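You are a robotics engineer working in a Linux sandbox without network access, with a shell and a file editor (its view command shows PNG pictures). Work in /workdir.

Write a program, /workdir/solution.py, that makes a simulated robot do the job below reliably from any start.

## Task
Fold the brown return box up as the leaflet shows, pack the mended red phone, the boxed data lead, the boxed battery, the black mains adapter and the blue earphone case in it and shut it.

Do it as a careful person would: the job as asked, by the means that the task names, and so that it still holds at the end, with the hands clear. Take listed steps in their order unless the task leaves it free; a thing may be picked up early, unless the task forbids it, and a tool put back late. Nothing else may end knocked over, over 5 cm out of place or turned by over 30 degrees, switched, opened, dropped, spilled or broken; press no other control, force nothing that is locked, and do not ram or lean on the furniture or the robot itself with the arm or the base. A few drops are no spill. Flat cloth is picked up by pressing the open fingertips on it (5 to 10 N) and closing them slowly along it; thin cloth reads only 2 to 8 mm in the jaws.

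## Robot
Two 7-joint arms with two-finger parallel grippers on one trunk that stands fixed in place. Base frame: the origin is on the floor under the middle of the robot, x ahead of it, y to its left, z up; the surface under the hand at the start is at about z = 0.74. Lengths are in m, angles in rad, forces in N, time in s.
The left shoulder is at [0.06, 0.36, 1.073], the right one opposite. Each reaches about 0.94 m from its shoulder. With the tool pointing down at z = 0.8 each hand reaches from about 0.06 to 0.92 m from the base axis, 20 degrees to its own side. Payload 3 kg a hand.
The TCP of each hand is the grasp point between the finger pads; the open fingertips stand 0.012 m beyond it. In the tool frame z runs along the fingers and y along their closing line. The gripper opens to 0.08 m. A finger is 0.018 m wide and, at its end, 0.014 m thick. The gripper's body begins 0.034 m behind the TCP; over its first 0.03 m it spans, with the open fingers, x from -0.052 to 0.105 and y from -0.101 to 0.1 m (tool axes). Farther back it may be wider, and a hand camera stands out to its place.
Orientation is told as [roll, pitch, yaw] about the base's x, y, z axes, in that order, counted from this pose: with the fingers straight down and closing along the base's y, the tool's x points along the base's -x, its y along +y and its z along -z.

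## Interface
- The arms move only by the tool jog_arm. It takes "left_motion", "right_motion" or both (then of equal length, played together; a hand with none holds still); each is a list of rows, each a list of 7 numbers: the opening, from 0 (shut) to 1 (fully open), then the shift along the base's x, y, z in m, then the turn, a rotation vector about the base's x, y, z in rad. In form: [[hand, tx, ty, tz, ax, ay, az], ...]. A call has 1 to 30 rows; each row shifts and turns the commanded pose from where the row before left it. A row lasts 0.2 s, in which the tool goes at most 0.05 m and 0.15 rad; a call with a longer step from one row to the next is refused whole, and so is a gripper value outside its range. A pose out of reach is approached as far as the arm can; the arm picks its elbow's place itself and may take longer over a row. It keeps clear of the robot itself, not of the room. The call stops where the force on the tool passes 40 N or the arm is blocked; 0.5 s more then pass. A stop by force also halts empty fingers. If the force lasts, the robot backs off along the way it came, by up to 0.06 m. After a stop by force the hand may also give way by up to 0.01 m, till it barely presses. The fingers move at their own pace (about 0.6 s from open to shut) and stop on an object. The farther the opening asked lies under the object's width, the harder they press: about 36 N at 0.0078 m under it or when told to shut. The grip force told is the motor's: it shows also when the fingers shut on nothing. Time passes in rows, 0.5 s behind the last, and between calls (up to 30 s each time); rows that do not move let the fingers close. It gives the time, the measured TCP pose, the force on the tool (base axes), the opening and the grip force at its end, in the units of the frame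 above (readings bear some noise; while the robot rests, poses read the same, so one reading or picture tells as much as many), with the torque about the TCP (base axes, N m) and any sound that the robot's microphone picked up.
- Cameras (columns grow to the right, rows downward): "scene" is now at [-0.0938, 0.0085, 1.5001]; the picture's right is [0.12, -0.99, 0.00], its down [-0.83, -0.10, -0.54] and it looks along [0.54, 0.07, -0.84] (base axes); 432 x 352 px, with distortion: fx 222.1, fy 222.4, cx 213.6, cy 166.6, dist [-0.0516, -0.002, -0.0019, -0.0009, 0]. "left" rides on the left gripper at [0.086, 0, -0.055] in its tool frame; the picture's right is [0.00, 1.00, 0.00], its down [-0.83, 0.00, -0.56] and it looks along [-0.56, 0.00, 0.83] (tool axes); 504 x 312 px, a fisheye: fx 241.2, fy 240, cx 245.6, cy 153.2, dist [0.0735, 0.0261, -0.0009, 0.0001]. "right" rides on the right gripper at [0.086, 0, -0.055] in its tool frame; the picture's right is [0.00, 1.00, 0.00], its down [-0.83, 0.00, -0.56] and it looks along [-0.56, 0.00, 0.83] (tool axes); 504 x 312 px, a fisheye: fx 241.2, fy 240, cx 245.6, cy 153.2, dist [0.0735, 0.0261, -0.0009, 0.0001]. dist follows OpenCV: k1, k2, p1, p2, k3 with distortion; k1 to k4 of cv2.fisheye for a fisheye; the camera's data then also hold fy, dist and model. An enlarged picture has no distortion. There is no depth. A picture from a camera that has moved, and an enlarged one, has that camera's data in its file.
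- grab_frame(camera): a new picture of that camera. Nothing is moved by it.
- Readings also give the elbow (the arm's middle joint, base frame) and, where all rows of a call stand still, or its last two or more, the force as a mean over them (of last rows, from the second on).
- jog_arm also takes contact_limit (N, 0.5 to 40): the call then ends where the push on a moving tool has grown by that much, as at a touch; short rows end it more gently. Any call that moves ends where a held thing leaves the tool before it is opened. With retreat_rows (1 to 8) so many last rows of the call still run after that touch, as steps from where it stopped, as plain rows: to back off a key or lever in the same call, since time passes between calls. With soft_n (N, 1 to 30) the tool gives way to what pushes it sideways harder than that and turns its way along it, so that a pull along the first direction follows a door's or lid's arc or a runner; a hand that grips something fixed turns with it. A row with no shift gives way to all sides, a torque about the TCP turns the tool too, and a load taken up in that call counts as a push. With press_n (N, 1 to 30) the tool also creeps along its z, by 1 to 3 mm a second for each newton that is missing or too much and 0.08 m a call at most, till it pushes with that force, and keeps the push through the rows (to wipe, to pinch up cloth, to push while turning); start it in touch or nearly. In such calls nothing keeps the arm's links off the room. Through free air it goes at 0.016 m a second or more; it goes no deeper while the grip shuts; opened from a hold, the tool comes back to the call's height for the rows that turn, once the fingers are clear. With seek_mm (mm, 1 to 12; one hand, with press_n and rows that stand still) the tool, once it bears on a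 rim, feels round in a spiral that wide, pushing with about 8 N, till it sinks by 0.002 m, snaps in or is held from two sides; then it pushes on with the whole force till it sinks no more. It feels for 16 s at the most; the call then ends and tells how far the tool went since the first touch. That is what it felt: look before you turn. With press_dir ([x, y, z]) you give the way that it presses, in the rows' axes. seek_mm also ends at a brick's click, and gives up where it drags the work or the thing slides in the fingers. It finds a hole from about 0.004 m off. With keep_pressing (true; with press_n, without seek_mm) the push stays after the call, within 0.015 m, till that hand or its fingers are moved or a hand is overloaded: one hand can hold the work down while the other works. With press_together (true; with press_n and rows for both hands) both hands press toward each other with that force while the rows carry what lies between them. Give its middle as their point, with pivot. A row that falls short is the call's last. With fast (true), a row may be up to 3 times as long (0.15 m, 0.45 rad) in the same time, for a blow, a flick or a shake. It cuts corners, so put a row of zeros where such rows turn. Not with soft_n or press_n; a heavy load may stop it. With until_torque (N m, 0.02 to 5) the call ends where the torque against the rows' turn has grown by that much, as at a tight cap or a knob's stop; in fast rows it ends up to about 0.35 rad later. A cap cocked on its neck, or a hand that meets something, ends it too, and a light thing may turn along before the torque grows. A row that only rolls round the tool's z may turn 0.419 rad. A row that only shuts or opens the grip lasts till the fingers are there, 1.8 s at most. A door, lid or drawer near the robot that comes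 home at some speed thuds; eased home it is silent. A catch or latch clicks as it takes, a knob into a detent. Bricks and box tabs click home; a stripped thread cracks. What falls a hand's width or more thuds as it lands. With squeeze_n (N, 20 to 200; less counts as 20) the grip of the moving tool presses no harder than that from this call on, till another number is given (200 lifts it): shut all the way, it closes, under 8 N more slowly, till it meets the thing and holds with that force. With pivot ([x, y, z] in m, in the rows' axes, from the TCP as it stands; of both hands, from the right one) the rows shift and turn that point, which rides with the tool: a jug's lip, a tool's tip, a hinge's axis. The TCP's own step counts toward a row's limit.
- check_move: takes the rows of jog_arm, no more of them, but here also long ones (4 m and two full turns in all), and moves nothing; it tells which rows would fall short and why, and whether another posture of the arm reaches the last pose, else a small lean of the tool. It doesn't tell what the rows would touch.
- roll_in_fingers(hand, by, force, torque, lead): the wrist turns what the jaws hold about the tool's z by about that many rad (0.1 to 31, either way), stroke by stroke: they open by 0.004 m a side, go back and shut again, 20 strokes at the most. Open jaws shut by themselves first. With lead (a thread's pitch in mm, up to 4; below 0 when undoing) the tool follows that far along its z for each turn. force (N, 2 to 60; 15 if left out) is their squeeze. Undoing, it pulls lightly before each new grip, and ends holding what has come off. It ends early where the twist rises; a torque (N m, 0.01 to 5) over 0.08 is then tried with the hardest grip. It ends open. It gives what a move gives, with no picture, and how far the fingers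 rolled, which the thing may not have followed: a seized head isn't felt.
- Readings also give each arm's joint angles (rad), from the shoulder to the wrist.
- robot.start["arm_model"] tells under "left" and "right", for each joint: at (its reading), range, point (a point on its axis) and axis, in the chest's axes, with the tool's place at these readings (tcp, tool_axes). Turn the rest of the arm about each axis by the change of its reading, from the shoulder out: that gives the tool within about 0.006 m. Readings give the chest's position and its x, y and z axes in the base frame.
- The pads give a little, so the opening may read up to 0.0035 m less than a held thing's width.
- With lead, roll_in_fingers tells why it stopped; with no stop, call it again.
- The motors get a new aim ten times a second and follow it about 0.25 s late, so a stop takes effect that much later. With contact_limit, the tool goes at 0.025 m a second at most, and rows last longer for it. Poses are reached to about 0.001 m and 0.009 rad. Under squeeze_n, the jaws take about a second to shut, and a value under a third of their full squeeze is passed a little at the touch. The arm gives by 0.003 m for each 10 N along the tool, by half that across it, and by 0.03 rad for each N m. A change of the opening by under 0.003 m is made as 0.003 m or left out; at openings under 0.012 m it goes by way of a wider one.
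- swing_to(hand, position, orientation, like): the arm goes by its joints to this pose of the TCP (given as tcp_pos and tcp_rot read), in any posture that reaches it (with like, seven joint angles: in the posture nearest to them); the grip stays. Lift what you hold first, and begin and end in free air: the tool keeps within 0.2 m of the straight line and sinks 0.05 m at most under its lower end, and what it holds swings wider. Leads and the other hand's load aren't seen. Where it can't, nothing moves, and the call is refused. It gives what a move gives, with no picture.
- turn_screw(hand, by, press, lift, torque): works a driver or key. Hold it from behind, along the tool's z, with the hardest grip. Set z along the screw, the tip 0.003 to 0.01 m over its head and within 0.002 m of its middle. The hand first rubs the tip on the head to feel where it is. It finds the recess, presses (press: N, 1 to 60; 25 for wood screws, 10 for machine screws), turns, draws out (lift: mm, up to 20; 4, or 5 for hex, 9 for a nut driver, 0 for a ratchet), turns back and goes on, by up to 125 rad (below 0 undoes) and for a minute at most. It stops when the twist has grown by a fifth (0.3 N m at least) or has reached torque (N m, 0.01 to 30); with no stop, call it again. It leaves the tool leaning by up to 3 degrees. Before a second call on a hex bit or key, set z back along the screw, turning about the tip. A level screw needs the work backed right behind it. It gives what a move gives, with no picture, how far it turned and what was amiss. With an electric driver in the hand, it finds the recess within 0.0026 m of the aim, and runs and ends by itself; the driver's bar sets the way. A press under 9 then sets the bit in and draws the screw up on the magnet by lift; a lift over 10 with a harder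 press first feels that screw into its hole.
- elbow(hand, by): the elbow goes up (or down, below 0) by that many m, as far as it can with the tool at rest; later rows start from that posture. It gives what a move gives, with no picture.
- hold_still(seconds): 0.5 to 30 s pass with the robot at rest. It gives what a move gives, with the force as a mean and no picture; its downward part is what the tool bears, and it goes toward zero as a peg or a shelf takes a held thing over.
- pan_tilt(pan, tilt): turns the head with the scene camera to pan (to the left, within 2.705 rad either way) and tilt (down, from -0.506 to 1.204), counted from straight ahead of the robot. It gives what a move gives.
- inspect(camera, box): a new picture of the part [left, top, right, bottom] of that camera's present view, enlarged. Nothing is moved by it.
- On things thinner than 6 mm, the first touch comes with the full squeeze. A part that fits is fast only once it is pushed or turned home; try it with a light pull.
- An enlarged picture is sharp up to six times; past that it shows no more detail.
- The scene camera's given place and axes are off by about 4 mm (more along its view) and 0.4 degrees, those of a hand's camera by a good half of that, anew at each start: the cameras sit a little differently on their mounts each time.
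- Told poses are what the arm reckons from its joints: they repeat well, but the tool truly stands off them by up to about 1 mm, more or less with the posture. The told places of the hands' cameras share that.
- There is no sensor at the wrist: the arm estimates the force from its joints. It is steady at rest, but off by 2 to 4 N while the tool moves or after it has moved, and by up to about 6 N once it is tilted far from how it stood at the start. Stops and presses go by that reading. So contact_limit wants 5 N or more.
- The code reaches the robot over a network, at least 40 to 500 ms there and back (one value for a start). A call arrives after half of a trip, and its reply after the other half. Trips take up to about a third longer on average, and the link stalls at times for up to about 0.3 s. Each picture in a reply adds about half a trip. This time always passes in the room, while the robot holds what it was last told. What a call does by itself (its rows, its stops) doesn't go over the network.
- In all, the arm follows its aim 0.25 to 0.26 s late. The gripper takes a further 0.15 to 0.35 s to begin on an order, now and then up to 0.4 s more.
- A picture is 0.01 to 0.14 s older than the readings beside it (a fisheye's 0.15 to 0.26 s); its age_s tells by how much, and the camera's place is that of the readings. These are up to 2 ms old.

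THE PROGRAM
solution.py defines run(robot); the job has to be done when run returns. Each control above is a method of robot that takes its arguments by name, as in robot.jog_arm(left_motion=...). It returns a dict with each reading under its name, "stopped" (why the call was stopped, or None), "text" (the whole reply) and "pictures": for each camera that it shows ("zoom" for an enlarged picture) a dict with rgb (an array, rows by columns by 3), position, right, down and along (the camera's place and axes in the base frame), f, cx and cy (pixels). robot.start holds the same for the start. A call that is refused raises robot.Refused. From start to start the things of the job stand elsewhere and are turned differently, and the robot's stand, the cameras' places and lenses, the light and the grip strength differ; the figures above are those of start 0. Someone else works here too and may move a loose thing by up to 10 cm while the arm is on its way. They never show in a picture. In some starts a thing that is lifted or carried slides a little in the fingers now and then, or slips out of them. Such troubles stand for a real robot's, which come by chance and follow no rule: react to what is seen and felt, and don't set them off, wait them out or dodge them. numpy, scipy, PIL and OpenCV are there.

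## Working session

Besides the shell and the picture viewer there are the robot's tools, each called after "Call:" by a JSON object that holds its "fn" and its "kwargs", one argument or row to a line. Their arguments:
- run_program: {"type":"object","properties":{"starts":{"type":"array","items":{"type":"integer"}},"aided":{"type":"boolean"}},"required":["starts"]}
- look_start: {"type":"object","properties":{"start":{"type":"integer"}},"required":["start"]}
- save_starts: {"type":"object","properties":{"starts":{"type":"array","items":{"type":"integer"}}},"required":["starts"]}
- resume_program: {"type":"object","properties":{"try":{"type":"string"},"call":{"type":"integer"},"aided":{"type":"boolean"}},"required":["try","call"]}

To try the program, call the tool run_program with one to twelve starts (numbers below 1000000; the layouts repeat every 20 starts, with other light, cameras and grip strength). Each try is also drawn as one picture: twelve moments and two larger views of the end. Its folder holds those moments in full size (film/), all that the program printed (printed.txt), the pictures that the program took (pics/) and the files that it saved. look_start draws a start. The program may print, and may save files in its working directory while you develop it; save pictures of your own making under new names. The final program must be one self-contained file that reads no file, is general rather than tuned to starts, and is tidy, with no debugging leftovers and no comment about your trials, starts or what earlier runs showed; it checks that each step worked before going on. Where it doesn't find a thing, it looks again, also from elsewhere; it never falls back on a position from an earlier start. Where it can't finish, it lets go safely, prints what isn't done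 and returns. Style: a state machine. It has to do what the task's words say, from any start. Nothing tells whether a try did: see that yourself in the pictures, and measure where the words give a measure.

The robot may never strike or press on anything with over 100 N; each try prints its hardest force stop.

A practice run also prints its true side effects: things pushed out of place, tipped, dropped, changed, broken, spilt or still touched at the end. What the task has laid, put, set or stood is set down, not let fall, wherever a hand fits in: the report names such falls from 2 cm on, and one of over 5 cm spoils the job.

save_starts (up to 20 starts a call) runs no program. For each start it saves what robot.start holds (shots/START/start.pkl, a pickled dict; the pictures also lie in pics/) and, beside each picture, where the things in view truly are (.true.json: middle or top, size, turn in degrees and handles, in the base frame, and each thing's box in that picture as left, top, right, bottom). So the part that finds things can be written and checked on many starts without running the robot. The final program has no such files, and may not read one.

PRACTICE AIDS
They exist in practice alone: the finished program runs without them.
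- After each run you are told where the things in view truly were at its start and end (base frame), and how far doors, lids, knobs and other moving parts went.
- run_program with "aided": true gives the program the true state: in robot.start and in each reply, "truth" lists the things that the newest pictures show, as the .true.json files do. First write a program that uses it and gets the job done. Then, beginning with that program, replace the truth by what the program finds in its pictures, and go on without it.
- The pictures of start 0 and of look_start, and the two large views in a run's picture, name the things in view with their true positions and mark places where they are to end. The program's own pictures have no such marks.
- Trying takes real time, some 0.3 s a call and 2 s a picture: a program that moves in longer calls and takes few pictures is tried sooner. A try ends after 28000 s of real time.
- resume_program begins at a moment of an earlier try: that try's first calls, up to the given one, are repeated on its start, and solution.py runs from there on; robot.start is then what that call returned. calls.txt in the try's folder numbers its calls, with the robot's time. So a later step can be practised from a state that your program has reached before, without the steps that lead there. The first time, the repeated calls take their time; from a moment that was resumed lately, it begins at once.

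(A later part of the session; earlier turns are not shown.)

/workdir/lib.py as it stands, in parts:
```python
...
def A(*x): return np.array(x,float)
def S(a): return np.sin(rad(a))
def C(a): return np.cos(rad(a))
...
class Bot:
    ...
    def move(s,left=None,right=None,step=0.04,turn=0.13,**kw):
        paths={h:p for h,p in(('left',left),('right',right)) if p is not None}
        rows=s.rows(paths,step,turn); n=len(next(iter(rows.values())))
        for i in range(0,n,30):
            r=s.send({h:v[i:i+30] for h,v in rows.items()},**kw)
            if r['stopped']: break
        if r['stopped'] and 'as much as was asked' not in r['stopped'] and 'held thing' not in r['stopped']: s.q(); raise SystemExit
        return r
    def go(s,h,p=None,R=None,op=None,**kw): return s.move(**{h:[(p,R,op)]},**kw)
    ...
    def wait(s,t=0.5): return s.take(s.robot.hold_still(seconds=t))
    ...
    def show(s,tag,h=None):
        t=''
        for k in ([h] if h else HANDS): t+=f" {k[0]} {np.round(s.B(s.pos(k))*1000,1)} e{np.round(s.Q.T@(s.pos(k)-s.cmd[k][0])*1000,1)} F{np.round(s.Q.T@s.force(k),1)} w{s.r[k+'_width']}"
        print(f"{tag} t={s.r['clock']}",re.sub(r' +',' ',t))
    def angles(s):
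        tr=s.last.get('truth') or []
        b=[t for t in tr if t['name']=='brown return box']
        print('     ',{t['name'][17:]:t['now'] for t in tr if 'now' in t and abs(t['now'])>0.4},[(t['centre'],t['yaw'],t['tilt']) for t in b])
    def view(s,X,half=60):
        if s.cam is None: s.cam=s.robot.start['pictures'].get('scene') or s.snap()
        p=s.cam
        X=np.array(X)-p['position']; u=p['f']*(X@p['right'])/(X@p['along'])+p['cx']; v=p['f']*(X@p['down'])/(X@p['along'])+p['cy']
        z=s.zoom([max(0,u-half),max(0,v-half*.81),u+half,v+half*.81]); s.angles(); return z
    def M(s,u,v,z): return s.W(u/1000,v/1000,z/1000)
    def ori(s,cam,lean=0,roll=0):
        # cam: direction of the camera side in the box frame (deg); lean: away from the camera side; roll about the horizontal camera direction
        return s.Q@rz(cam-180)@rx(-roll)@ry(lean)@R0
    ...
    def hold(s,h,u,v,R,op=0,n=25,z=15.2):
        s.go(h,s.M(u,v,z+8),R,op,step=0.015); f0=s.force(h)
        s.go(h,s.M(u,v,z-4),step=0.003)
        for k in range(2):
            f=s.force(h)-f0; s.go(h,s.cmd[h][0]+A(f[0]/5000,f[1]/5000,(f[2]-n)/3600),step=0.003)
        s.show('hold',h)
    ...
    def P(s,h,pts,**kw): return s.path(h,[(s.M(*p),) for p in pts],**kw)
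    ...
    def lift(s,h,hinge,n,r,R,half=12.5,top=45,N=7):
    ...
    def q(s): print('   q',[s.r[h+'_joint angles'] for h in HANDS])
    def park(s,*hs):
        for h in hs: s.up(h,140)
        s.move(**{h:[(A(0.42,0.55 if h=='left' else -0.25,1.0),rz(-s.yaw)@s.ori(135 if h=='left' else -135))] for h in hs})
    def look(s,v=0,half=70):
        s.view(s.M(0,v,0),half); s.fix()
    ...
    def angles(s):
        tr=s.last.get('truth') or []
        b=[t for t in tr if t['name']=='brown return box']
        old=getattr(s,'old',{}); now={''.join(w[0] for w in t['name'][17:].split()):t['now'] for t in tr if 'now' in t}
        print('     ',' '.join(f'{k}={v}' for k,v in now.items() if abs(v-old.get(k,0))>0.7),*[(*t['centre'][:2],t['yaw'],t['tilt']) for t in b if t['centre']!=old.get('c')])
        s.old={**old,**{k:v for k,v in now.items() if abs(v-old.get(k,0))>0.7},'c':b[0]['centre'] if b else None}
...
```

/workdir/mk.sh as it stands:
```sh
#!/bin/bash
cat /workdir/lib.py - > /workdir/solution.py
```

Call:
{"fn": "resume_program", "kwargs": {
  "try": "runs/019_start0",
  "call": 55,
  "aided": true
}}

```text
start 0: the program ran to its end; ended at 250 s after 88 calls; force stops 0; side effects: none; picture: runs/023_start0/film.png
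truly, at the start (base frame, m): brown return box middle [0.434, 0.16, 0.741], turned 3.0 degrees; mended red phone middle [0.329, -0.192, 0.752], turned -90.0 degrees; brown return box inside top [0.434, 0.162, 0.743], turned 3.0 degrees; boxed data lead middle [0.404, -0.174, 0.752], turned -90.0 degrees; boxed battery middle [0.478, -0.212, 0.752], turned -90.0 degrees; black mains adapter middle [0.549, -0.168, 0.754], turned -90.0 degrees; blue earphone case middle [0.599, -0.23, 0.753], turned -90.0 degrees; box leaflet middle [0.789, 0.08, 0.873], turned -89.0 degrees; grey goods tray middle [0.461, -0.192, 0.744], turned -90.0 degrees; white charging lead middle [0.567, -0.31, 0.742]; brown return box right side middle [0.576, 0.167, 0.741], turned to 0.0 degrees (shut 90.0, open 0.0); black charging lead middle [0.567, -0.434, 0.742]; brown return box right front ear middle [0.581, 0.049, 0.741], turned to -0.0 degrees (shut 90.0, open 0.0); small flat plug middle [0.666, -0.284, 0.744], turned -90.0 degrees; wide plug middle [0.667, -0.336, 0.744], turned -90.0 degrees; brown return box right back ear middle [0.57, 0.284, 0.741], turned to 0.0 degrees (shut 90.0, open 0.0)
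truly, at the end (base frame, m): brown return box middle [0.512, 0.17, 0.742], turned 0.0 degrees; mended red phone middle [0.329, -0.192, 0.752], turned -90.0 degrees; brown return box inside top [0.512, 0.171, 0.743], turned 0.0 degrees; boxed data lead middle [0.404, -0.174, 0.752], turned -90.0 degrees; boxed battery middle [0.478, -0.212, 0.752], turned -90.0 degrees; black mains adapter middle [0.549, -0.168, 0.754], turned -90.0 degrees; blue earphone case middle [0.599, -0.23, 0.753], turned -90.0 degrees; grey goods tray middle [0.461, -0.192, 0.744], turned -90.0 degrees; brown return box lid flap middle [0.51, 0.521, 0.741], turned to -0.0 degrees (shut 90.0, open 0.0); brown return box left lid wing middle [0.38, 0.412, 0.742], turned to 0.0 degrees (shut 90.0, open 0.0); white charging lead middle [0.567, -0.31, 0.742]; brown return box lid middle [0.51, 0.409, 0.741], turned to 0.0 degrees (shut 90.0, open 0.0); black charging lead middle [0.567, -0.434, 0.742]; brown return box inner wall middle [0.514, -0.02, 0.742], turned to -0.0 degrees (shut 90.0, open 0.0); small flat plug middle [0.666, -0.284, 0.744], turned -90.0 degrees; brown return box left back ear middle [0.421, 0.259, 0.779], turned to 86.2 degrees (shut 90.0, open 0.0)
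truly, parts that move: brown return box right side turns from 90 (shut) to 0 (open) degrees: 0 at the start, 0 to 88.4 on the way, 74.7 at the end; brown return box right front ear turns from 90 (shut) to 0 (open) degrees: -0 at the start, -9.4 to 172 on the way, 87.6 at the end; brown return box right back ear turns from 90 (shut) to 0 (open) degrees: 0 at the start, -9.4 to 169.6 on the way, 86.5 at the end; brown return box lid flap turns from 90 (shut) to 0 (open) degrees: -0 at the start, -0 to -0 on the way, -0 at the end; brown return box lid turns from 90 (shut) to 0 (open) degrees: 0 at the start, 0 to 0.1 on the way, 0 at the end; brown return box right lid wing turns from 90 (shut) to 0 (open) degrees: 0 at the start, 0 to 0.1 on the way, 0.1 at the end; brown return box left lid wing turns from 90 (shut) to 0 (open) degrees: 0 at the start, 0 to 0 on the way, 0 at the end; brown return box back wall turns from 90 (shut) to 0 (open) degrees: -0 at the start, -1.1 to 0.5 on the way, -0 at the end
      rbe=-9.4 (0.415, 0.19, 0.0, 0)
frame [0.415 0.19  0.74 ] -0.0
hold t=99.2  r [ 10.7 -120.3 16.6] e[1.3 2. 9.3] F[-1.8 -2.2 20.2] w0.0
      rfe=-9.4 lfe=-10.4 rs=77.2 ls=76.7
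      rbe=11.7
      rbe=24.9
      rbe=44.8 bw=-1.1 (0.415, 0.19, 0.0, 1)
      rbe=123.4 bw=-0.1 rs=81.7 lbe=-10.3 (0.415, 0.19, 0.0, 0)
      rbe=62.0 rs=76.2
      rbe=131.3 rs=73.7
pinch t=117.7  l [110.1 62.8 45.2] e[ 0.6 -0.7 1.2] F[0.6 0.3 0.1] w0.0105
      rbe=169.6 rs=85.9
      rbe=86.7 rs=75.0
hold t=132.6  l [-10.4 119.4 16.5] e[ 1.6 -0.7 8.7] F[-4.3 1.9 23.9] w0.0
       (0.414, 0.189, 0.0, 0)
      rfe=11.3 rs=79.3 (0.414, 0.189, 0.0, 0)
      rfe=25.1 rs=85.9
      rfe=44.6
      rfe=124.8 rs=82.4 (0.414, 0.189, 0.0, 0)
      rfe=62.7 rs=76.5
      rfe=132.1 rs=74.7
pinch t=151.2  r [109.6 -63.9 43.6] e[ 0.1 -0.4 -0.4] F[-1.7 -0.3 0.1] w0.008
      rfe=172.0 rs=88.4 (0.415, 0.189, 0.0, 0)
      rfe=87.8 rs=74.7
slid t=171.2  r [-109.7 0.7 49.2] e[ 1.8 0.7 -0.8] F[-1.7 0.8 -0.6] w0.003
       (0.512, 0.17, 0.0, 0)
frame [0.512 0.17  0.74 ] 0.35
hold t=188.2  r [ 12. -119.7 16.8] e[ 3.4 2.3 10.3] F[-5.3 -4.8 20.1] w0.0005
      
      lbe=12.8
      lbe=27.2
      lbe=47.7
      lbe=122.7 ls=84.3
      lbe=61.7 ls=77.0
      lbe=130.5 ls=74.8
pinch t=206.8  l [-109.1 62.6 45.2] e[ 0.4 -0.9 1.2] F[-1.5 0.6 0. ] w0.0107
      lbe=167.9 ls=88.8
      lbe=86.2 ls=74.6
hold t=221.1  l [ -9.6 118.6 16.5] e[ 1.9 -1.9 9.4] F[-3.6 2.1 23. ] w0.0
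       (0.512, 0.17, 0.0, 0)
      lfe=14.0 ls=81.0 (0.512, 0.17, 0.0, 0)
      lfe=28.9 ls=86.2
      lfe=46.9
      lfe=121.8 ls=84.5 (0.512, 0.17, 0.0, 0)
      lfe=60.7 ls=77.4
      lfe=129.0 ls=73.3
pinch t=240.0  r [-107.1 -63.8 43.7] e[ 2.4 -0.3 -0.3] F[-2.4 -0.2 0. ] w0.011
      lfe=167.0 ls=91.0 (0.512, 0.17, 0.0, 0)
      lfe=86.8 ls=75.2 (0.512, 0.17, 0.0, 0)
       (0.512, 0.17, 0.0, 0)
frame [0.512 0.17  0.74 ] 0.35
```

```bash
cd /workdir && cat >> lib.py <<'E'
    def chain(s,t1,ph,r):
        d=lambda a:A(-C(a),S(a)); a=t1+ph
        return A(0,1.5)+61.2*d(t1)+6.8*d(t1+ph/2)+r*d(a)+1.5*d(a-90)
    def rollover(s,h,u):
        def T(t1,ph,op):
            a=t1+ph
            p=s.chain(t1,ph,63.5)-A(0,15.5) if a<90 else s.chain(t1,ph,48)
            return (u,-91.5+p[0]-12.5-op/2,max(p[1],2)+12.2)
        s.P(h,[(u,-243,60),(u,-241,18)]+[T(t,0.7*t,0) for t in (12,18,25,32,40,48)],step=0.012); s.show('a',h); s.angles()
        s.P(h,[T(44,30,20)]); s.go(h,s.M(*T(48,34,32)),op=0.4)
        s.P(h,[T(t,0.8*t,32) for t in (55,62,70,80,90)],step=0.01); s.show('b',h); s.angles()
        s.P(h,[T(90,81,32),T(90,90,32)],step=0.01); s.show('c',h); s.angles()
        s.view(s.M(0,-80,30),30)
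        for z in (56,45,35,25):
            s.P(h,[(u,-91.5-2+16+(3 if z>50 else 0),z+12.2)],step=0.006); s.show(str(z),h); s.angles()
        s.view(s.M(0,-80,30),30)
        for op in (24,16,0):
            s.go(h,s.M(u,-91.5-2+max(op,10)/2,37.2),op=op/80,squeeze_n=20); s.wait(0.5); s.show(f'op{op}',h); s.angles()
        s.view(s.M(0,-80,30),30)
        s.go(h,op=0.5); s.angles()
E
./mk.sh <<'E'
def run(robot):
    b=Bot(robot); b.look(0,90); M=b.M
    RL=b.ori(179,0); RR=b.ori(181,10)
    b.move(right=[(M(62,-230,150),RR,0),(M(62,-243,70),)],left=[(M(-15,60,150),RL,0),(M(-15,60,90),)])
    b.hold('left',-15,60,RL,0)
    b.view(M(0,-50,0),70); b.q()
    d=b.lift('right',(62,-91.5),(0,-1),131.5,RR,top=41,N=6); print(d)
    b.view(M(0,-50,0),50)
    b.rollover('right',62)
    b.park('left','right'); b.view(M(0,-50,0),40)
E
tail -2 runs/023_start0/calls.txt
```

```text
142 249.5 s jog_arm
143 249.7 s inspect
```

Call:
{"fn": "resume_program", "kwargs": {
  "try": "runs/023_start0",
  "call": 142,
  "aided": true
}}

```text
start 0: the program ran to its end; ended at 287 s after 29 calls; force stops 0; side effects: return box is still touched; return box right front ear is still touched; picture: runs/024_start0/film.png
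truly, at the start (base frame, m): brown return box middle [0.434, 0.16, 0.741], turned 3.0 degrees; mended red phone middle [0.329, -0.192, 0.752], turned -90.0 degrees; brown return box inside top [0.434, 0.162, 0.743], turned 3.0 degrees; boxed data lead middle [0.404, -0.174, 0.752], turned -90.0 degrees; boxed battery middle [0.478, -0.212, 0.752], turned -90.0 degrees; black mains adapter middle [0.549, -0.168, 0.754], turned -90.0 degrees; blue earphone case middle [0.599, -0.23, 0.753], turned -90.0 degrees; box leaflet middle [0.789, 0.08, 0.873], turned -89.0 degrees; grey goods tray middle [0.461, -0.192, 0.744], turned -90.0 degrees; white charging lead middle [0.567, -0.31, 0.742]; brown return box right side middle [0.576, 0.167, 0.741], turned to 0.0 degrees (shut 90.0, open 0.0); black charging lead middle [0.567, -0.434, 0.742]; brown return box right front ear middle [0.581, 0.049, 0.741], turned to -0.0 degrees (shut 90.0, open 0.0); small flat plug middle [0.666, -0.284, 0.744], turned -90.0 degrees; wide plug middle [0.667, -0.336, 0.744], turned -90.0 degrees; brown return box right back ear middle [0.57, 0.284, 0.741], turned to 0.0 degrees (shut 90.0, open 0.0)
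truly, at the end (base frame, m): brown return box middle [0.513, 0.17, 0.741], turned 1.0 degrees; mended red phone middle [0.329, -0.192, 0.752], turned -90.0 degrees; brown return box inside top [0.513, 0.172, 0.743], turned 1.0 degrees; boxed data lead middle [0.404, -0.174, 0.752], turned -90.0 degrees; boxed battery middle [0.478, -0.212, 0.752], turned -90.0 degrees; black mains adapter middle [0.549, -0.168, 0.754], turned -90.0 degrees; blue earphone case middle [0.599, -0.23, 0.753], turned -90.0 degrees; brown return box right front ear middle [0.601, 0.081, 0.776], turned to 85.6 degrees (shut 90.0, open 0.0); brown return box back wall middle [0.512, 0.292, 0.741], turned to 0.0 degrees (shut 90.0, open 0.0); brown return box left back ear middle [0.421, 0.259, 0.779], turned to 86.2 degrees (shut 90.0, open 0.0); brown return box front wall middle [0.514, 0.048, 0.746], turned to 7.7 degrees (shut 90.0, open 0.0); brown return box right side middle [0.629, 0.171, 0.772], turned to 81.7 degrees (shut 90.0, open 0.0); brown return box right back ear middle [0.599, 0.261, 0.776], turned to 86.5 degrees (shut 90.0, open 0.0); brown return box wall top middle [0.515, 0.015, 0.751], turned to 13.3 degrees (shut 90.0, open 0.0); brown return box left side middle [0.394, 0.169, 0.771], turned to 75.2 degrees (shut 90.0, open 0.0); brown return box inner wall middle [0.515, -0.016, 0.763], turned to 0.5 degrees (shut 90.0, open 0.0)
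truly, parts that move: brown return box right side turns from 90 (shut) to 0 (open) degrees: 0 at the start, 0 to 88.4 on the way, 81.7 at the end; brown return box right front ear turns from 90 (shut) to 0 (open) degrees: -0 at the start, -9.4 to 172 on the way, 85.6 at the end; brown return box right back ear turns from 90 (shut) to 0 (open) degrees: 0 at the start, -9.4 to 169.6 on the way, 86.5 at the end; brown return box lid flap turns from 90 (shut) to 0 (open) degrees: -0 at the start, -0 to -0 on the way, -0 at the end; brown return box lid turns from 90 (shut) to 0 (open) degrees: 0 at the start, 0 to 0.1 on the way, 0 at the end; brown return box right lid wing turns from 90 (shut) to 0 (open) degrees: 0 at the start, 0 to 0.1 on the way, 0.1 at the end; brown return box left lid wing turns from 90 (shut) to 0 (open) degrees: 0 at the start, 0 to 0 on the way, 0 at the end; brown return box back wall turns from 90 (shut) to 0 (open) degrees: -0 at the start, -1.1 to 0.5 on the way, 0 at the end
      lbe=86.2 (0.512, 0.17, 0.0, 0)
frame [0.512 0.17  0.74 ] 0.35
hold t=258.1  l [-14.7 59. 14.8] e[ 1.8 -1.3 9.3] F[-4.4 0.4 24.2] w0.0
      rbe=86.5 ls=75.2 rs=74.7 rfe=87.6 (0.512, 0.17, 0.0, 0)
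   q [[0.527, 0.461, -0.169, 2.482, 0.344, 0.213, 0.03], [0.695, 0.599, -0.209, 1.92, 0.272, 0.812, 0.286]]
edge 2 f=6.0 t=264.7  r [ 61.9 -235.3 13.7] e[-0.1 -2.8 0.7] F[-3.6 -7.4 -1. ] w0.0
  push [np.float64(4.9), np.float64(5.6), np.float64(5.1), np.float64(3.8), np.float64(3.8)] -1.928219109734897
      iw=11.5 wt=12.5 fw=30.6 (0.513, 0.17, 1.0, 0)
      iw=-0.8 wt=-1.2 fw=6.8
-0.21491659845477784
      
a t=277.9  r [ 62.5 -158. 113.5] e[0.5 0.6 1.1] F[-0.8 -1.4 -1.4] w0.0003
      iw=0.5 wt=13.3 fw=7.7
b t=283.3  r [ 62.9 -70.5 97.9] e[0.9 0.3 1.2] F[-1.9 -0.7 -0.2] w0.0323
      
c t=284.4  r [ 62.9 -67.1 82.6] e[0.9 0.1 1.4] F[-1.3 -1.1 -0.2] w0.0323
      
      
56 t=285.9  r [ 60.5 -72.2 76. ] e[-1.5 2.3 7.8] F[-10.5 -0.8 12.3] w0.0323
      rfe=85.4 rs=76.9
  SHORT right [-0.0064  0.0057  0.0143]
   q [[0.527, 0.464, -0.171, 2.48, 0.344, 0.211, 0.031], [0.827, 0.836, -0.147, 1.478, 0.258, 0.991, 0.546]]
```

```bash
cd /workdir; ls; cat lib.py; cat mk.sh last.sh; ls runs | tail -30
```

```text
kin.py
last.sh
lib.py
mk.sh
pics
runs
shots
solution.py
start0
v
vis.py
import numpy as np, cv2, pickle, re
from scipy.spatial.transform import Rotation as Rot, Slerp
np.set_printoptions(precision=4,suppress=True,linewidth=200)
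R0=np.diag([-1.,1,-1])
rad=np.radians
def rx(a): return Rot.from_rotvec([rad(a),0,0]).as_matrix()
def ry(a): return Rot.from_rotvec([0,rad(a),0]).as_matrix()
def rz(a): return Rot.from_rotvec([0,0,rad(a)]).as_matrix()
def A(*x): return np.array(x,float)
def S(a): return np.sin(rad(a))
def C(a): return np.cos(rad(a))
HANDS=('left','right')
class Bot:
    def __init__(s,robot):
        s.robot=robot; s.T={}; s.take(robot.start)
        if not hasattr(s,'r'): s.wait()
        s.op={h:min(1,round(s.r[h+'_width']/0.08,2)) for h in HANDS}
        s.cmd={h:(s.pos(h),s.rot(h)) for h in HANDS}
        s.cam=None; s.frame((0.45,0.2),0)
    def take(s,r):
        if 'left_tcp_pos' in r: s.r=r
        for t in r.get('truth') or []: s.T[t['name'].replace('brown return box ','')]=t
        s.last=r
        extra=[l[:150] for l in r['text'].split('\n') if not re.match(r'(left_|right_|chest|head|clock|taken|stops so|\w+ joints allow)',l) and 'times; it has' not in l and 'as much as was asked' not in l]
        if extra: print('  TEXT',extra)
        return r
    def pos(s,h): return np.array(s.r[h+'_tcp_pos'])
    def rot(s,h): return Rot.from_euler('xyz',s.r[h+'_tcp_rot']).as_matrix()@R0
    def force(s,h): return np.array(s.r[h+'_force'])
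    def sync(s,h): s.cmd[h]=(s.pos(h),s.rot(h))
    def rows(s,paths,step=0.04,turn=0.13):
        cur={h:s.cmd[h] for h in paths}; out={h:[] for h in paths}
        for k in range(max(len(p) for p in paths.values())):
            n=1; seg={}
            for h in paths:
                w=paths[h][min(k,len(paths[h])-1)]; p=cur[h][0] if w[0] is None else np.array(w[0],float); R=cur[h][1] if len(w)<2 or w[1] is None else w[1]
                if len(w)>2 and w[2] is not None: s.op[h]=w[2]
                d=p-cur[h][0]; v=Rot.from_matrix(R@cur[h][1].T).as_rotvec()
                n=max(n,int(np.ceil(np.linalg.norm(d)/step)),int(np.ceil(np.linalg.norm(v)/turn))); seg[h]=(d,v); cur[h]=(p,R)
            for h in paths: out[h]+=[[float(s.op[h]),*map(float,seg[h][0]/n),*map(float,seg[h][1]/n)]]*n
        return out
    def send(s,rows,**kw):
        r=s.take(s.robot.jog_arm(**{h+'_motion':v for h,v in rows.items()},**kw))
        for h,v in rows.items():
            p,R=s.cmd[h]; m=re.search(r'in row (\d+)',r['stopped'] or '')
            for i,x in enumerate(v):
                x=np.array(x)
                if m and i==int(m.group(1))-1:
                    d=x[1:4]; 
                    if d@d>0: p=p+d*((s.pos(h)-p)@d)/(d@d)
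                    break
                p=p+x[1:4]; R=Rot.from_rotvec(x[4:]).as_matrix()@R
            s.cmd[h]=(p,R)
            if r['stopped'] and 'as much as was asked' not in r['stopped'] or 'press_n' in kw or 'soft_n' in kw: s.sync(h)
            elif np.linalg.norm(s.pos(h)-p)>0.012: print('  SHORT',h,s.pos(h)-p); s.sync(h); r['stopped']='short'
        return r
    def move(s,left=None,right=None,step=0.04,turn=0.13,**kw):
        paths={h:p for h,p in(('left',left),('right',right)) if p is not None}
        rows=s.rows(paths,step,turn); n=len(next(iter(rows.values())))
        for i in range(0,n,30):
            r=s.send({h:v[i:i+30] for h,v in rows.items()},**kw)
            if r['stopped']: break
        if r['stopped'] and 'as much as was asked' not in r['stopped'] and 'held thing' not in r['stopped']: s.q(); raise SystemExit
        return r
    def go(s,h,p=None,R=None,op=None,**kw): return s.move(**{h:[(p,R,op)]},**kw)
    def path(s,h,w,**kw): return s.move(**{h:w},**kw)
    def jog(s,h,rows,**kw): return s.send({h:[[s.op[h],*map(float,x)] for x in rows]},**kw)
    def snap(s,c='scene'): return s.take(s.robot.grab_frame(camera=c))['pictures'][c]
    def zoom(s,box,c='scene'): return s.take(s.robot.inspect(camera=c,box=[int(b) for b in box]))['pictures']['zoom']
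    def wait(s,t=0.5): return s.take(s.robot.hold_still(seconds=t))
    def frame(s,c=None,yaw=None):
        if c is None:
            b=s.T['brown return box']; yaw=b['yaw']; c=b['centre']
        s.c=A(*c[:2],0.74); s.yaw=yaw; s.Q=rz(yaw)
    def W(s,u,v,z): return s.c+s.Q@A(u,v,z)
    def B(s,p): return s.Q.T@(np.array(p)-s.c)
    def show(s,tag,h=None):
        t=''
        for k in ([h] if h else HANDS): t+=f" {k[0]} {np.round(s.B(s.pos(k))*1000,1)} e{np.round(s.Q.T@(s.pos(k)-s.cmd[k][0])*1000,1)} F{np.round(s.Q.T@s.force(k),1)} w{s.r[k+'_width']}"
        print(f"{tag} t={s.r['clock']}",re.sub(r' +',' ',t))
    def angles(s):
        tr=s.last.get('truth') or []
        b=[t for t in tr if t['name']=='brown return box']
        print('     ',{t['name'][17:]:t['now'] for t in tr if 'now' in t and abs(t['now'])>0.4},[(t['centre'],t['yaw'],t['tilt']) for t in b])
    def view(s,X,half=60):
        if s.cam is None: s.cam=s.robot.start['pictures'].get('scene') or s.snap()
        p=s.cam
        X=np.array(X)-p['position']; u=p['f']*(X@p['right'])/(X@p['along'])+p['cx']; v=p['f']*(X@p['down'])/(X@p['along'])+p['cy']
        z=s.zoom([max(0,u-half),max(0,v-half*.81),u+half,v+half*.81]); s.angles(); return z
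    def M(s,u,v,z): return s.W(u/1000,v/1000,z/1000)
    def ori(s,cam,lean=0,roll=0):
        # cam: direction of the camera side in the box frame (deg); lean: away from the camera side; roll about the horizontal camera direction
        return s.Q@rz(cam-180)@rx(-roll)@ry(lean)@R0
    def here(s,h): return s.B(s.cmd[h][0])*1000
    def hold(s,h,u,v,R,op=0,n=25,z=15.2):
        s.go(h,s.M(u,v,z+8),R,op,step=0.015); f0=s.force(h)
        s.go(h,s.M(u,v,z-4),step=0.003)
        for k in range(2):
            f=s.force(h)-f0; s.go(h,s.cmd[h][0]+A(f[0]/5000,f[1]/5000,(f[2]-n)/3600),step=0.003)
        s.show('hold',h)
    def fix(s):
        t=s.T['brown return box']; yaw=t['yaw']
        tr={x['name'][17:]:x for x in s.last.get('truth') or []}
        for k in ('lid flap','lid','back wall'):
            if 'pivot' in tr.get(k,{}) and 'brown return box'[17:] in tr:
                d=np.array(tr[k]['pivot'][:2])-t['centre'][:2]; yaw=np.degrees(np.arctan2(-d[0],d[1])); break
        s.frame(t['centre'],yaw); print('frame',s.c,round(yaw,2))
    def arc(s,hinge,n,a,rr,half=12.5,off=1.5,drop=12.3):
        n=A(*n,0); z=A(0,0,1)
        return A(*hinge,1.5)+rr*(C(a)*n+S(a)*z)+off*(S(a)*n-C(a)*z)+half*n+drop*z
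    def P(s,h,pts,**kw): return s.path(h,[(s.M(*p),) for p in pts],**kw)
    def now(s,k): return s.T[k]['now']
    def lift(s,h,hinge,n,r,R,half=12.5,top=45,N=7):
        n3=A(*n,0); M=lambda p:s.M(*p); Z=A(0,0,1)
        e=s.arc(hinge,n,0,r,half); e[2]=12.2+0.8
        s.go(h,M(e+n3*6+Z*14),R,0,step=0.02); s.go(h,M(e+n3*6),step=0.005); s.go(h,M(e+n3*3),step=0.002)
        f0=s.force(h); push=lambda: (s.force(h)-f0)@s.Q@n3
        for k in range(9):
            p=e-n3*1.5*k; s.go(h,M(p),step=0.002)
            if push()>N-1: break
        s.show(f'edge {k} f={push():.1f}',h); d=(s.B(s.pos(h))*1000-e)@n3
        p=p-r*n3; rr=r; log=[]
        for aa in ((2,4),(7,10),(14,18),(23,28),(34,40,top)):
            rr-=np.clip((N+1-push())/5,-0.5,1.5)
            s.P(h,[p+rr*(C(a)*n3+Z*S(a)) for a in aa],step=0.008); log.append(round(push(),1))
        print('  push',log,rr-r); s.angles()
        s.P(h,[p+(r+7)*(C(top)*n3+Z*S(top)),p+n3*(r+8)+Z*S(top)*r]); s.angles()
        return d
    def over(s,h,hg,n,r,tops,rr=48,half=12.5,fmax=22):
        w=[s.arc(hg,n,0,r,half)+A(*n,0)*6+A(0,0,30),s.arc(hg,n,0,r,half)+A(*n,0)*4+A(0,0,6)]
        w+=[s.arc(hg,n,a,r,half)+A(0,0,-(r-rr)) for a in range(20,91,10)]
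        w+=[s.arc(hg,n,a,rr,half) for a in range(100,tops[0],10)]
        s.P(h,w,step=0.015)
        for a in tops:
            s.P(h,[s.arc(hg,n,a,rr,half)],step=0.005); s.show(f'fold{a}',h); s.angles()
            if s.force(h)[2]>fmax: break
        s.P(h,[s.arc(hg,n,a,rr,half) for a in range(a-10,89,-15)]+[s.arc(hg,n,75,r,half),s.arc(hg,n,75,r,half)+A(0,0,40)],step=0.015); s.angles()
    def up(s,h,z=130):
        p=s.here(h); s.go(h,s.M(p[0],p[1],z))
    def q(s): print('   q',[s.r[h+'_joint angles'] for h in HANDS])
    def park(s,*hs):
        for h in hs: s.up(h,140)
        s.move(**{h:[(A(0.42,0.55 if h=='left' else -0.25,1.0),rz(-s.yaw)@s.ori(135 if h=='left' else -135))] for h in hs})
    def look(s,v=0,half=70):
        s.view(s.M(0,v,0),half); s.fix()
    def rowto(s,h,p,R,p0=None,Q=None):
        if p0 is None: p0,Q=s.cmd[h]
        return [0.0,*map(float,p-p0),*map(float,Rot.from_matrix(R@Q.T).as_rotvec())]
    def ear(s,h,su,sv,R,pin=0.11,roll=4):
        M=lambda i,o,z: s.M(su*(111.5-i),sv*(88.5+o),z)
        Rr=s.Q@ry(su*roll)@s.Q.T@R; g=32; O=-g-6; I=g+6
        s.path(h,[(M(-42-O,50,110),Rr,0.8),(M(-42-O,50,38),)],step=0.02)
        s.path(h,[(M(-22-O,51,37),),(M(-5-O,51,37),)],step=0.008); s.angles()
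        for aa in ((5,12),(20,30),(40,50,60,75,90,105)):
            s.path(h,[(M(51*S(a)-O,51*C(a),min(47,37+a*0.2)),) for a in aa],step=0.008); s.angles()
            if np.linalg.norm(s.force(h))>10: raise SystemExit
        s.path(h,[(M(49-O,20,48),),(M(42-O,55,48),),(M(34-I,55,46),R)],step=0.02); s.angles()
        s.path(h,[(M(49*S(a)-I,49*C(a),45),) for a in (55,75,90,105,122)],step=0.01); s.angles()
        s.go(h,M(2,-25,44),op=pin,squeeze_n=20); s.wait(0.6); s.show('pinch',h); s.angles()
        s.go(h,op=0.8); s.path(h,[(M(6,0,48),),(M(6,22,50),),(M(6,22,110),)],step=0.015); s.angles()
    def angles(s):
        tr=s.last.get('truth') or []
        b=[t for t in tr if t['name']=='brown return box']
        old=getattr(s,'old',{}); now={''.join(w[0] for w in t['name'][17:].split()):t['now'] for t in tr if 'now' in t}
        print('     ',' '.join(f'{k}={v}' for k,v in now.items() if abs(v-old.get(k,0))>0.7),*[(*t['centre'][:2],t['yaw'],t['tilt']) for t in b if t['centre']!=old.get('c')])
        s.old={**old,**{k:v for k,v in now.items() if abs(v-old.get(k,0))>0.7},'c':b[0]['centre'] if b else None}
    def shift(s,x,y,yaw=0,h='right',su=-1):
        R=s.ori(-90 if h=='right' else 90); M=s.M
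        s.path(h,[(M(su*116,0,110),R,0.6),(M(su*113,0,50),)],step=0.025); s.go(h,op=0,squeeze_n=20); s.wait(0.8)
        c=M(su*1.5,0,0); y0=s.yaw; s.frame((x,y),yaw)
        s.go(h,s.M(su*111.5,0,50),rz(yaw-y0)@R,step=0.012,turn=0.03); s.show('slid',h)
        s.go(h,op=0.6); s.park(h); s.look(0,80)
    def chain(s,t1,ph,r):
        d=lambda a:A(-C(a),S(a)); a=t1+ph
        return A(0,1.5)+61.2*d(t1)+6.8*d(t1+ph/2)+r*d(a)+1.5*d(a-90)
    def rollover(s,h,u):
        def T(t1,ph,op):
            a=t1+ph
            p=s.chain(t1,ph,63.5)-A(0,15.5) if a<90 else s.chain(t1,ph,48)
            return (u,-91.5+p[0]-12.5-op/2,max(p[1],2)+12.2)
        s.P(h,[(u,-243,60),(u,-241,18)]+[T(t,0.7*t,0) for t in (12,18,25,32,40,48)],step=0.012); s.show('a',h); s.angles()
        s.P(h,[T(44,30,20)]); s.go(h,s.M(*T(48,34,32)),op=0.4)
        s.P(h,[T(t,0.8*t,32) for t in (55,62,70,80,90)],step=0.01); s.show('b',h); s.angles()
        s.P(h,[T(90,81,32),T(90,90,32)],step=0.01); s.show('c',h); s.angles()
        s.view(s.M(0,-80,30),30)
        for z in (56,45,35,25):
            s.P(h,[(u,-91.5-2+16+(3 if z>50 else 0),z+12.2)],step=0.006); s.show(str(z),h); s.angles()
        s.view(s.M(0,-80,30),30)
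        for op in (24,16,0):
            s.go(h,s.M(u,-91.5-2+max(op,10)/2,37.2),op=op/80,squeeze_n=20); s.wait(0.5); s.show(f'op{op}',h); s.angles()
        s.view(s.M(0,-80,30),30)
        s.go(h,op=0.5); s.angles()
#!/bin/bash
cat /workdir/lib.py - > /workdir/solution.py
#!/bin/bash
ls -d /workdir/runs/* | sort -V | tail -1
002_start0
003_start0
004_start0
005_start0
006_start0
007_start0
008_start0
009_start0
010_start0
011_start0
012_start0
013_start0
014_start0
015_start0
016_start0
017_start0
018_start0
019_start0
020_start0
021_start0
022_start0
023_start0
024_start0
```

```bash
cd /workdir; cat vis.py; cat kin.py; sed -n '/^def run/,$p' solution.py; tail -60 runs/024_start0/printed.txt
```

```text
import numpy as np, cv2, json
from PIL import Image
def load(path):
    d=json.load(open(path.replace('.png','.json')))
    d['rgb']=np.array(Image.open(path).convert('RGB'))
    return d
def project(p,X):
    X=np.asarray(X,float)-np.array(p['position'])
    x=X@np.array(p['right']); y=X@np.array(p['down']); z=X@np.array(p['along'])
    fy=p.get('fy',p['f']); m=p.get('model')
    if m=='fisheye':
        r=np.hypot(x,y); th=np.arctan2(r,z); k=p['dist']
        t=th*(1+k[0]*th**2+k[1]*th**4+k[2]*th**6+k[3]*th**8)
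        s=t/np.maximum(r,1e-12); a,b=x*s,y*s
    else:
        a,b=x/z,y/z
        if m=='radial':
            k1,k2,p1,p2,k3=p['dist']; r2=a*a+b*b; g=1+k1*r2+k2*r2*r2+k3*r2**3
            a,b=a*g+2*p1*a*b+p2*(r2+2*a*a),b*g+p1*(r2+2*b*b)+2*p2*a*b
    return np.stack([p['f']*a+p['cx'],fy*b+p['cy']],-1)
def ortho(p,c,yaw,ur,vr,z,res=0.0005):
    # rows: +u up ; columns: +v left
    u=np.arange(ur[1],ur[0],-res); v=np.arange(vr[1],vr[0],-res)
    U,V=np.meshgrid(u,v,indexing='ij')
    X=np.stack([c[0]+U*np.cos(yaw)-V*np.sin(yaw),c[1]+U*np.sin(yaw)+V*np.cos(yaw),np.full_like(U,z)],-1)
    q=project(p,X).astype(np.float32)
    return cv2.remap(p['rgb'],q[...,0],q[...,1],cv2.INTER_CUBIC)
def montage(paths,out,cols=3,w=None,labels=True):
    ims=[Image.open(p).convert('RGB') if isinstance(p,str) else Image.fromarray(p) for p in paths]
    if w: ims=[im.resize((w,int(im.size[1]*w/im.size[0])),Image.LANCZOS) for im in ims]
    W=max(i.size[0] for i in ims); H=max(i.size[1] for i in ims)
    M=Image.new('RGB',(W*cols,H*((len(ims)+cols-1)//cols)))
    from PIL import ImageDraw
    for j,im in enumerate(ims):
        if labels and isinstance(paths[j],str): ImageDraw.Draw(im).text((3,3),paths[j].split('/')[-1][:-4],fill=(255,255,0))
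        M.paste(im,((j%cols)*W,(j//cols)*H))
    M.save(out)
import numpy as np, pickle
from scipy.spatial.transform import Rotation as Rot
AM=pickle.load(open('/workdir/shots/0/start.pkl','rb'))['arm_model']
CH=np.array([0,0,1.0729])
def fk(h,q):
    m=AM[h]; R=np.eye(3); t=np.zeros(3); P=[];Ax=[]
    for p,a,d in zip(m['point'],m['axis'],np.array(q)-m['at']):
        p=np.array(p);a=np.array(a)/np.linalg.norm(a); P.append(R@p+t+CH); Ax.append(R@a)
        Q=Rot.from_rotvec(a*d).as_matrix(); t=R@(p-Q@p)+t; R=R@Q
    return R@m['tcp']+t+CH, R@np.array(m['tool_axes']).T, np.array(P), np.array(Ax)
def ik(h,p,R,q,it=60,pref=None):
    q=np.array(q,float); lo,hi=np.array(AM[h]['range']).T
    for i in range(it):
        x,Q,P,Ax=fk(h,q); e=np.r_[p-x,Rot.from_matrix(R@Q.T).as_rotvec()*0.3]
        J=np.r_[np.cross(Ax,x-P).T,Ax.T*0.3]; Ji=J.T@np.linalg.inv(J@J.T+1e-4*np.eye(6))
        d=Ji@e
        if pref is not None and i<it-15: d+=(np.eye(7)-Ji@J)@(pref-q)*0.2
        d*=min(1,0.3/np.abs(d).max()) if np.abs(d).max()>0 else 1
        q=np.clip(q+d,lo,hi)
    return q,np.linalg.norm(e)
def run(robot):
    b=Bot(robot); b.look(0,90); M=b.M
    RL=b.ori(179,0); RR=b.ori(181,10)
    b.move(right=[(M(62,-230,150),RR,0),(M(62,-243,70),)],left=[(M(-15,60,150),RL,0),(M(-15,60,90),)])
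    b.hold('left',-15,60,RL,0)
    b.view(M(0,-50,0),70); b.q()
    d=b.lift('right',(62,-91.5),(0,-1),131.5,RR,top=41,N=6); print(d)
    b.view(M(0,-50,0),50)
    b.rollover('right',62)
    b.park('left','right'); b.view(M(0,-50,0),40)
      lbe=86.2 (0.512, 0.17, 0.0, 0)
frame [0.512 0.17  0.74 ] 0.35
hold t=258.1  l [-14.7 59. 14.8] e[ 1.8 -1.3 9.3] F[-4.4 0.4 24.2] w0.0
      rbe=86.5 ls=75.2 rs=74.7 rfe=87.6 (0.512, 0.17, 0.0, 0)
   q [[0.527, 0.461, -0.169, 2.482, 0.344, 0.213, 0.03], [0.695, 0.599, -0.209, 1.92, 0.272, 0.812, 0.286]]
edge 2 f=6.0 t=264.7  r [ 61.9 -235.3 13.7] e[-0.1 -2.8 0.7] F[-3.6 -7.4 -1. ] w0.0
  push [np.float64(4.9), np.float64(5.6), np.float64(5.1), np.float64(3.8), np.float64(3.8)] -1.928219109734897
      iw=11.5 wt=12.5 fw=30.6 (0.513, 0.17, 1.0, 0)
      iw=-0.8 wt=-1.2 fw=6.8
-0.21491659845477784
      
a t=277.9  r [ 62.5 -158. 113.5] e[0.5 0.6 1.1] F[-0.8 -1.4 -1.4] w0.0003
      iw=0.5 wt=13.3 fw=7.7
b t=283.3  r [ 62.9 -70.5 97.9] e[0.9 0.3 1.2] F[-1.9 -0.7 -0.2] w0.0323
      
c t=284.4  r [ 62.9 -67.1 82.6] e[0.9 0.1 1.4] F[-1.3 -1.1 -0.2] w0.0323
      
      
56 t=285.9  r [ 60.5 -72.2 76. ] e[-1.5 2.3 7.8] F[-10.5 -0.8 12.3] w0.0323
      rfe=85.4 rs=76.9
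  SHORT right [-0.0064  0.0057  0.0143]
   q [[0.527, 0.464, -0.171, 2.48, 0.344, 0.211, 0.031], [0.827, 0.836, -0.147, 1.478, 0.258, 0.991, 0.546]]
```

```bash
cd /workdir; ls runs/024_start0/pics | tail; ls v | head -80; ls pics start0/pics; cat start0/pics/000_scene.true.json 2>/dev/null | head -50
```

```text
176_scene.json
176_scene.png
177_zoom.json
177_zoom.png
183_zoom.json
183_zoom.png
197_zoom.json
197_zoom.png
204_zoom.json
204_zoom.png
blank.png
leaf.png
m.png
o.png
ortho.png
s0.png
scenes0.png
scenes1.png
pics:

start0/pics:
000_left.json
000_left.png
000_right.json
000_right.png
000_scene.json
000_scene.png
```

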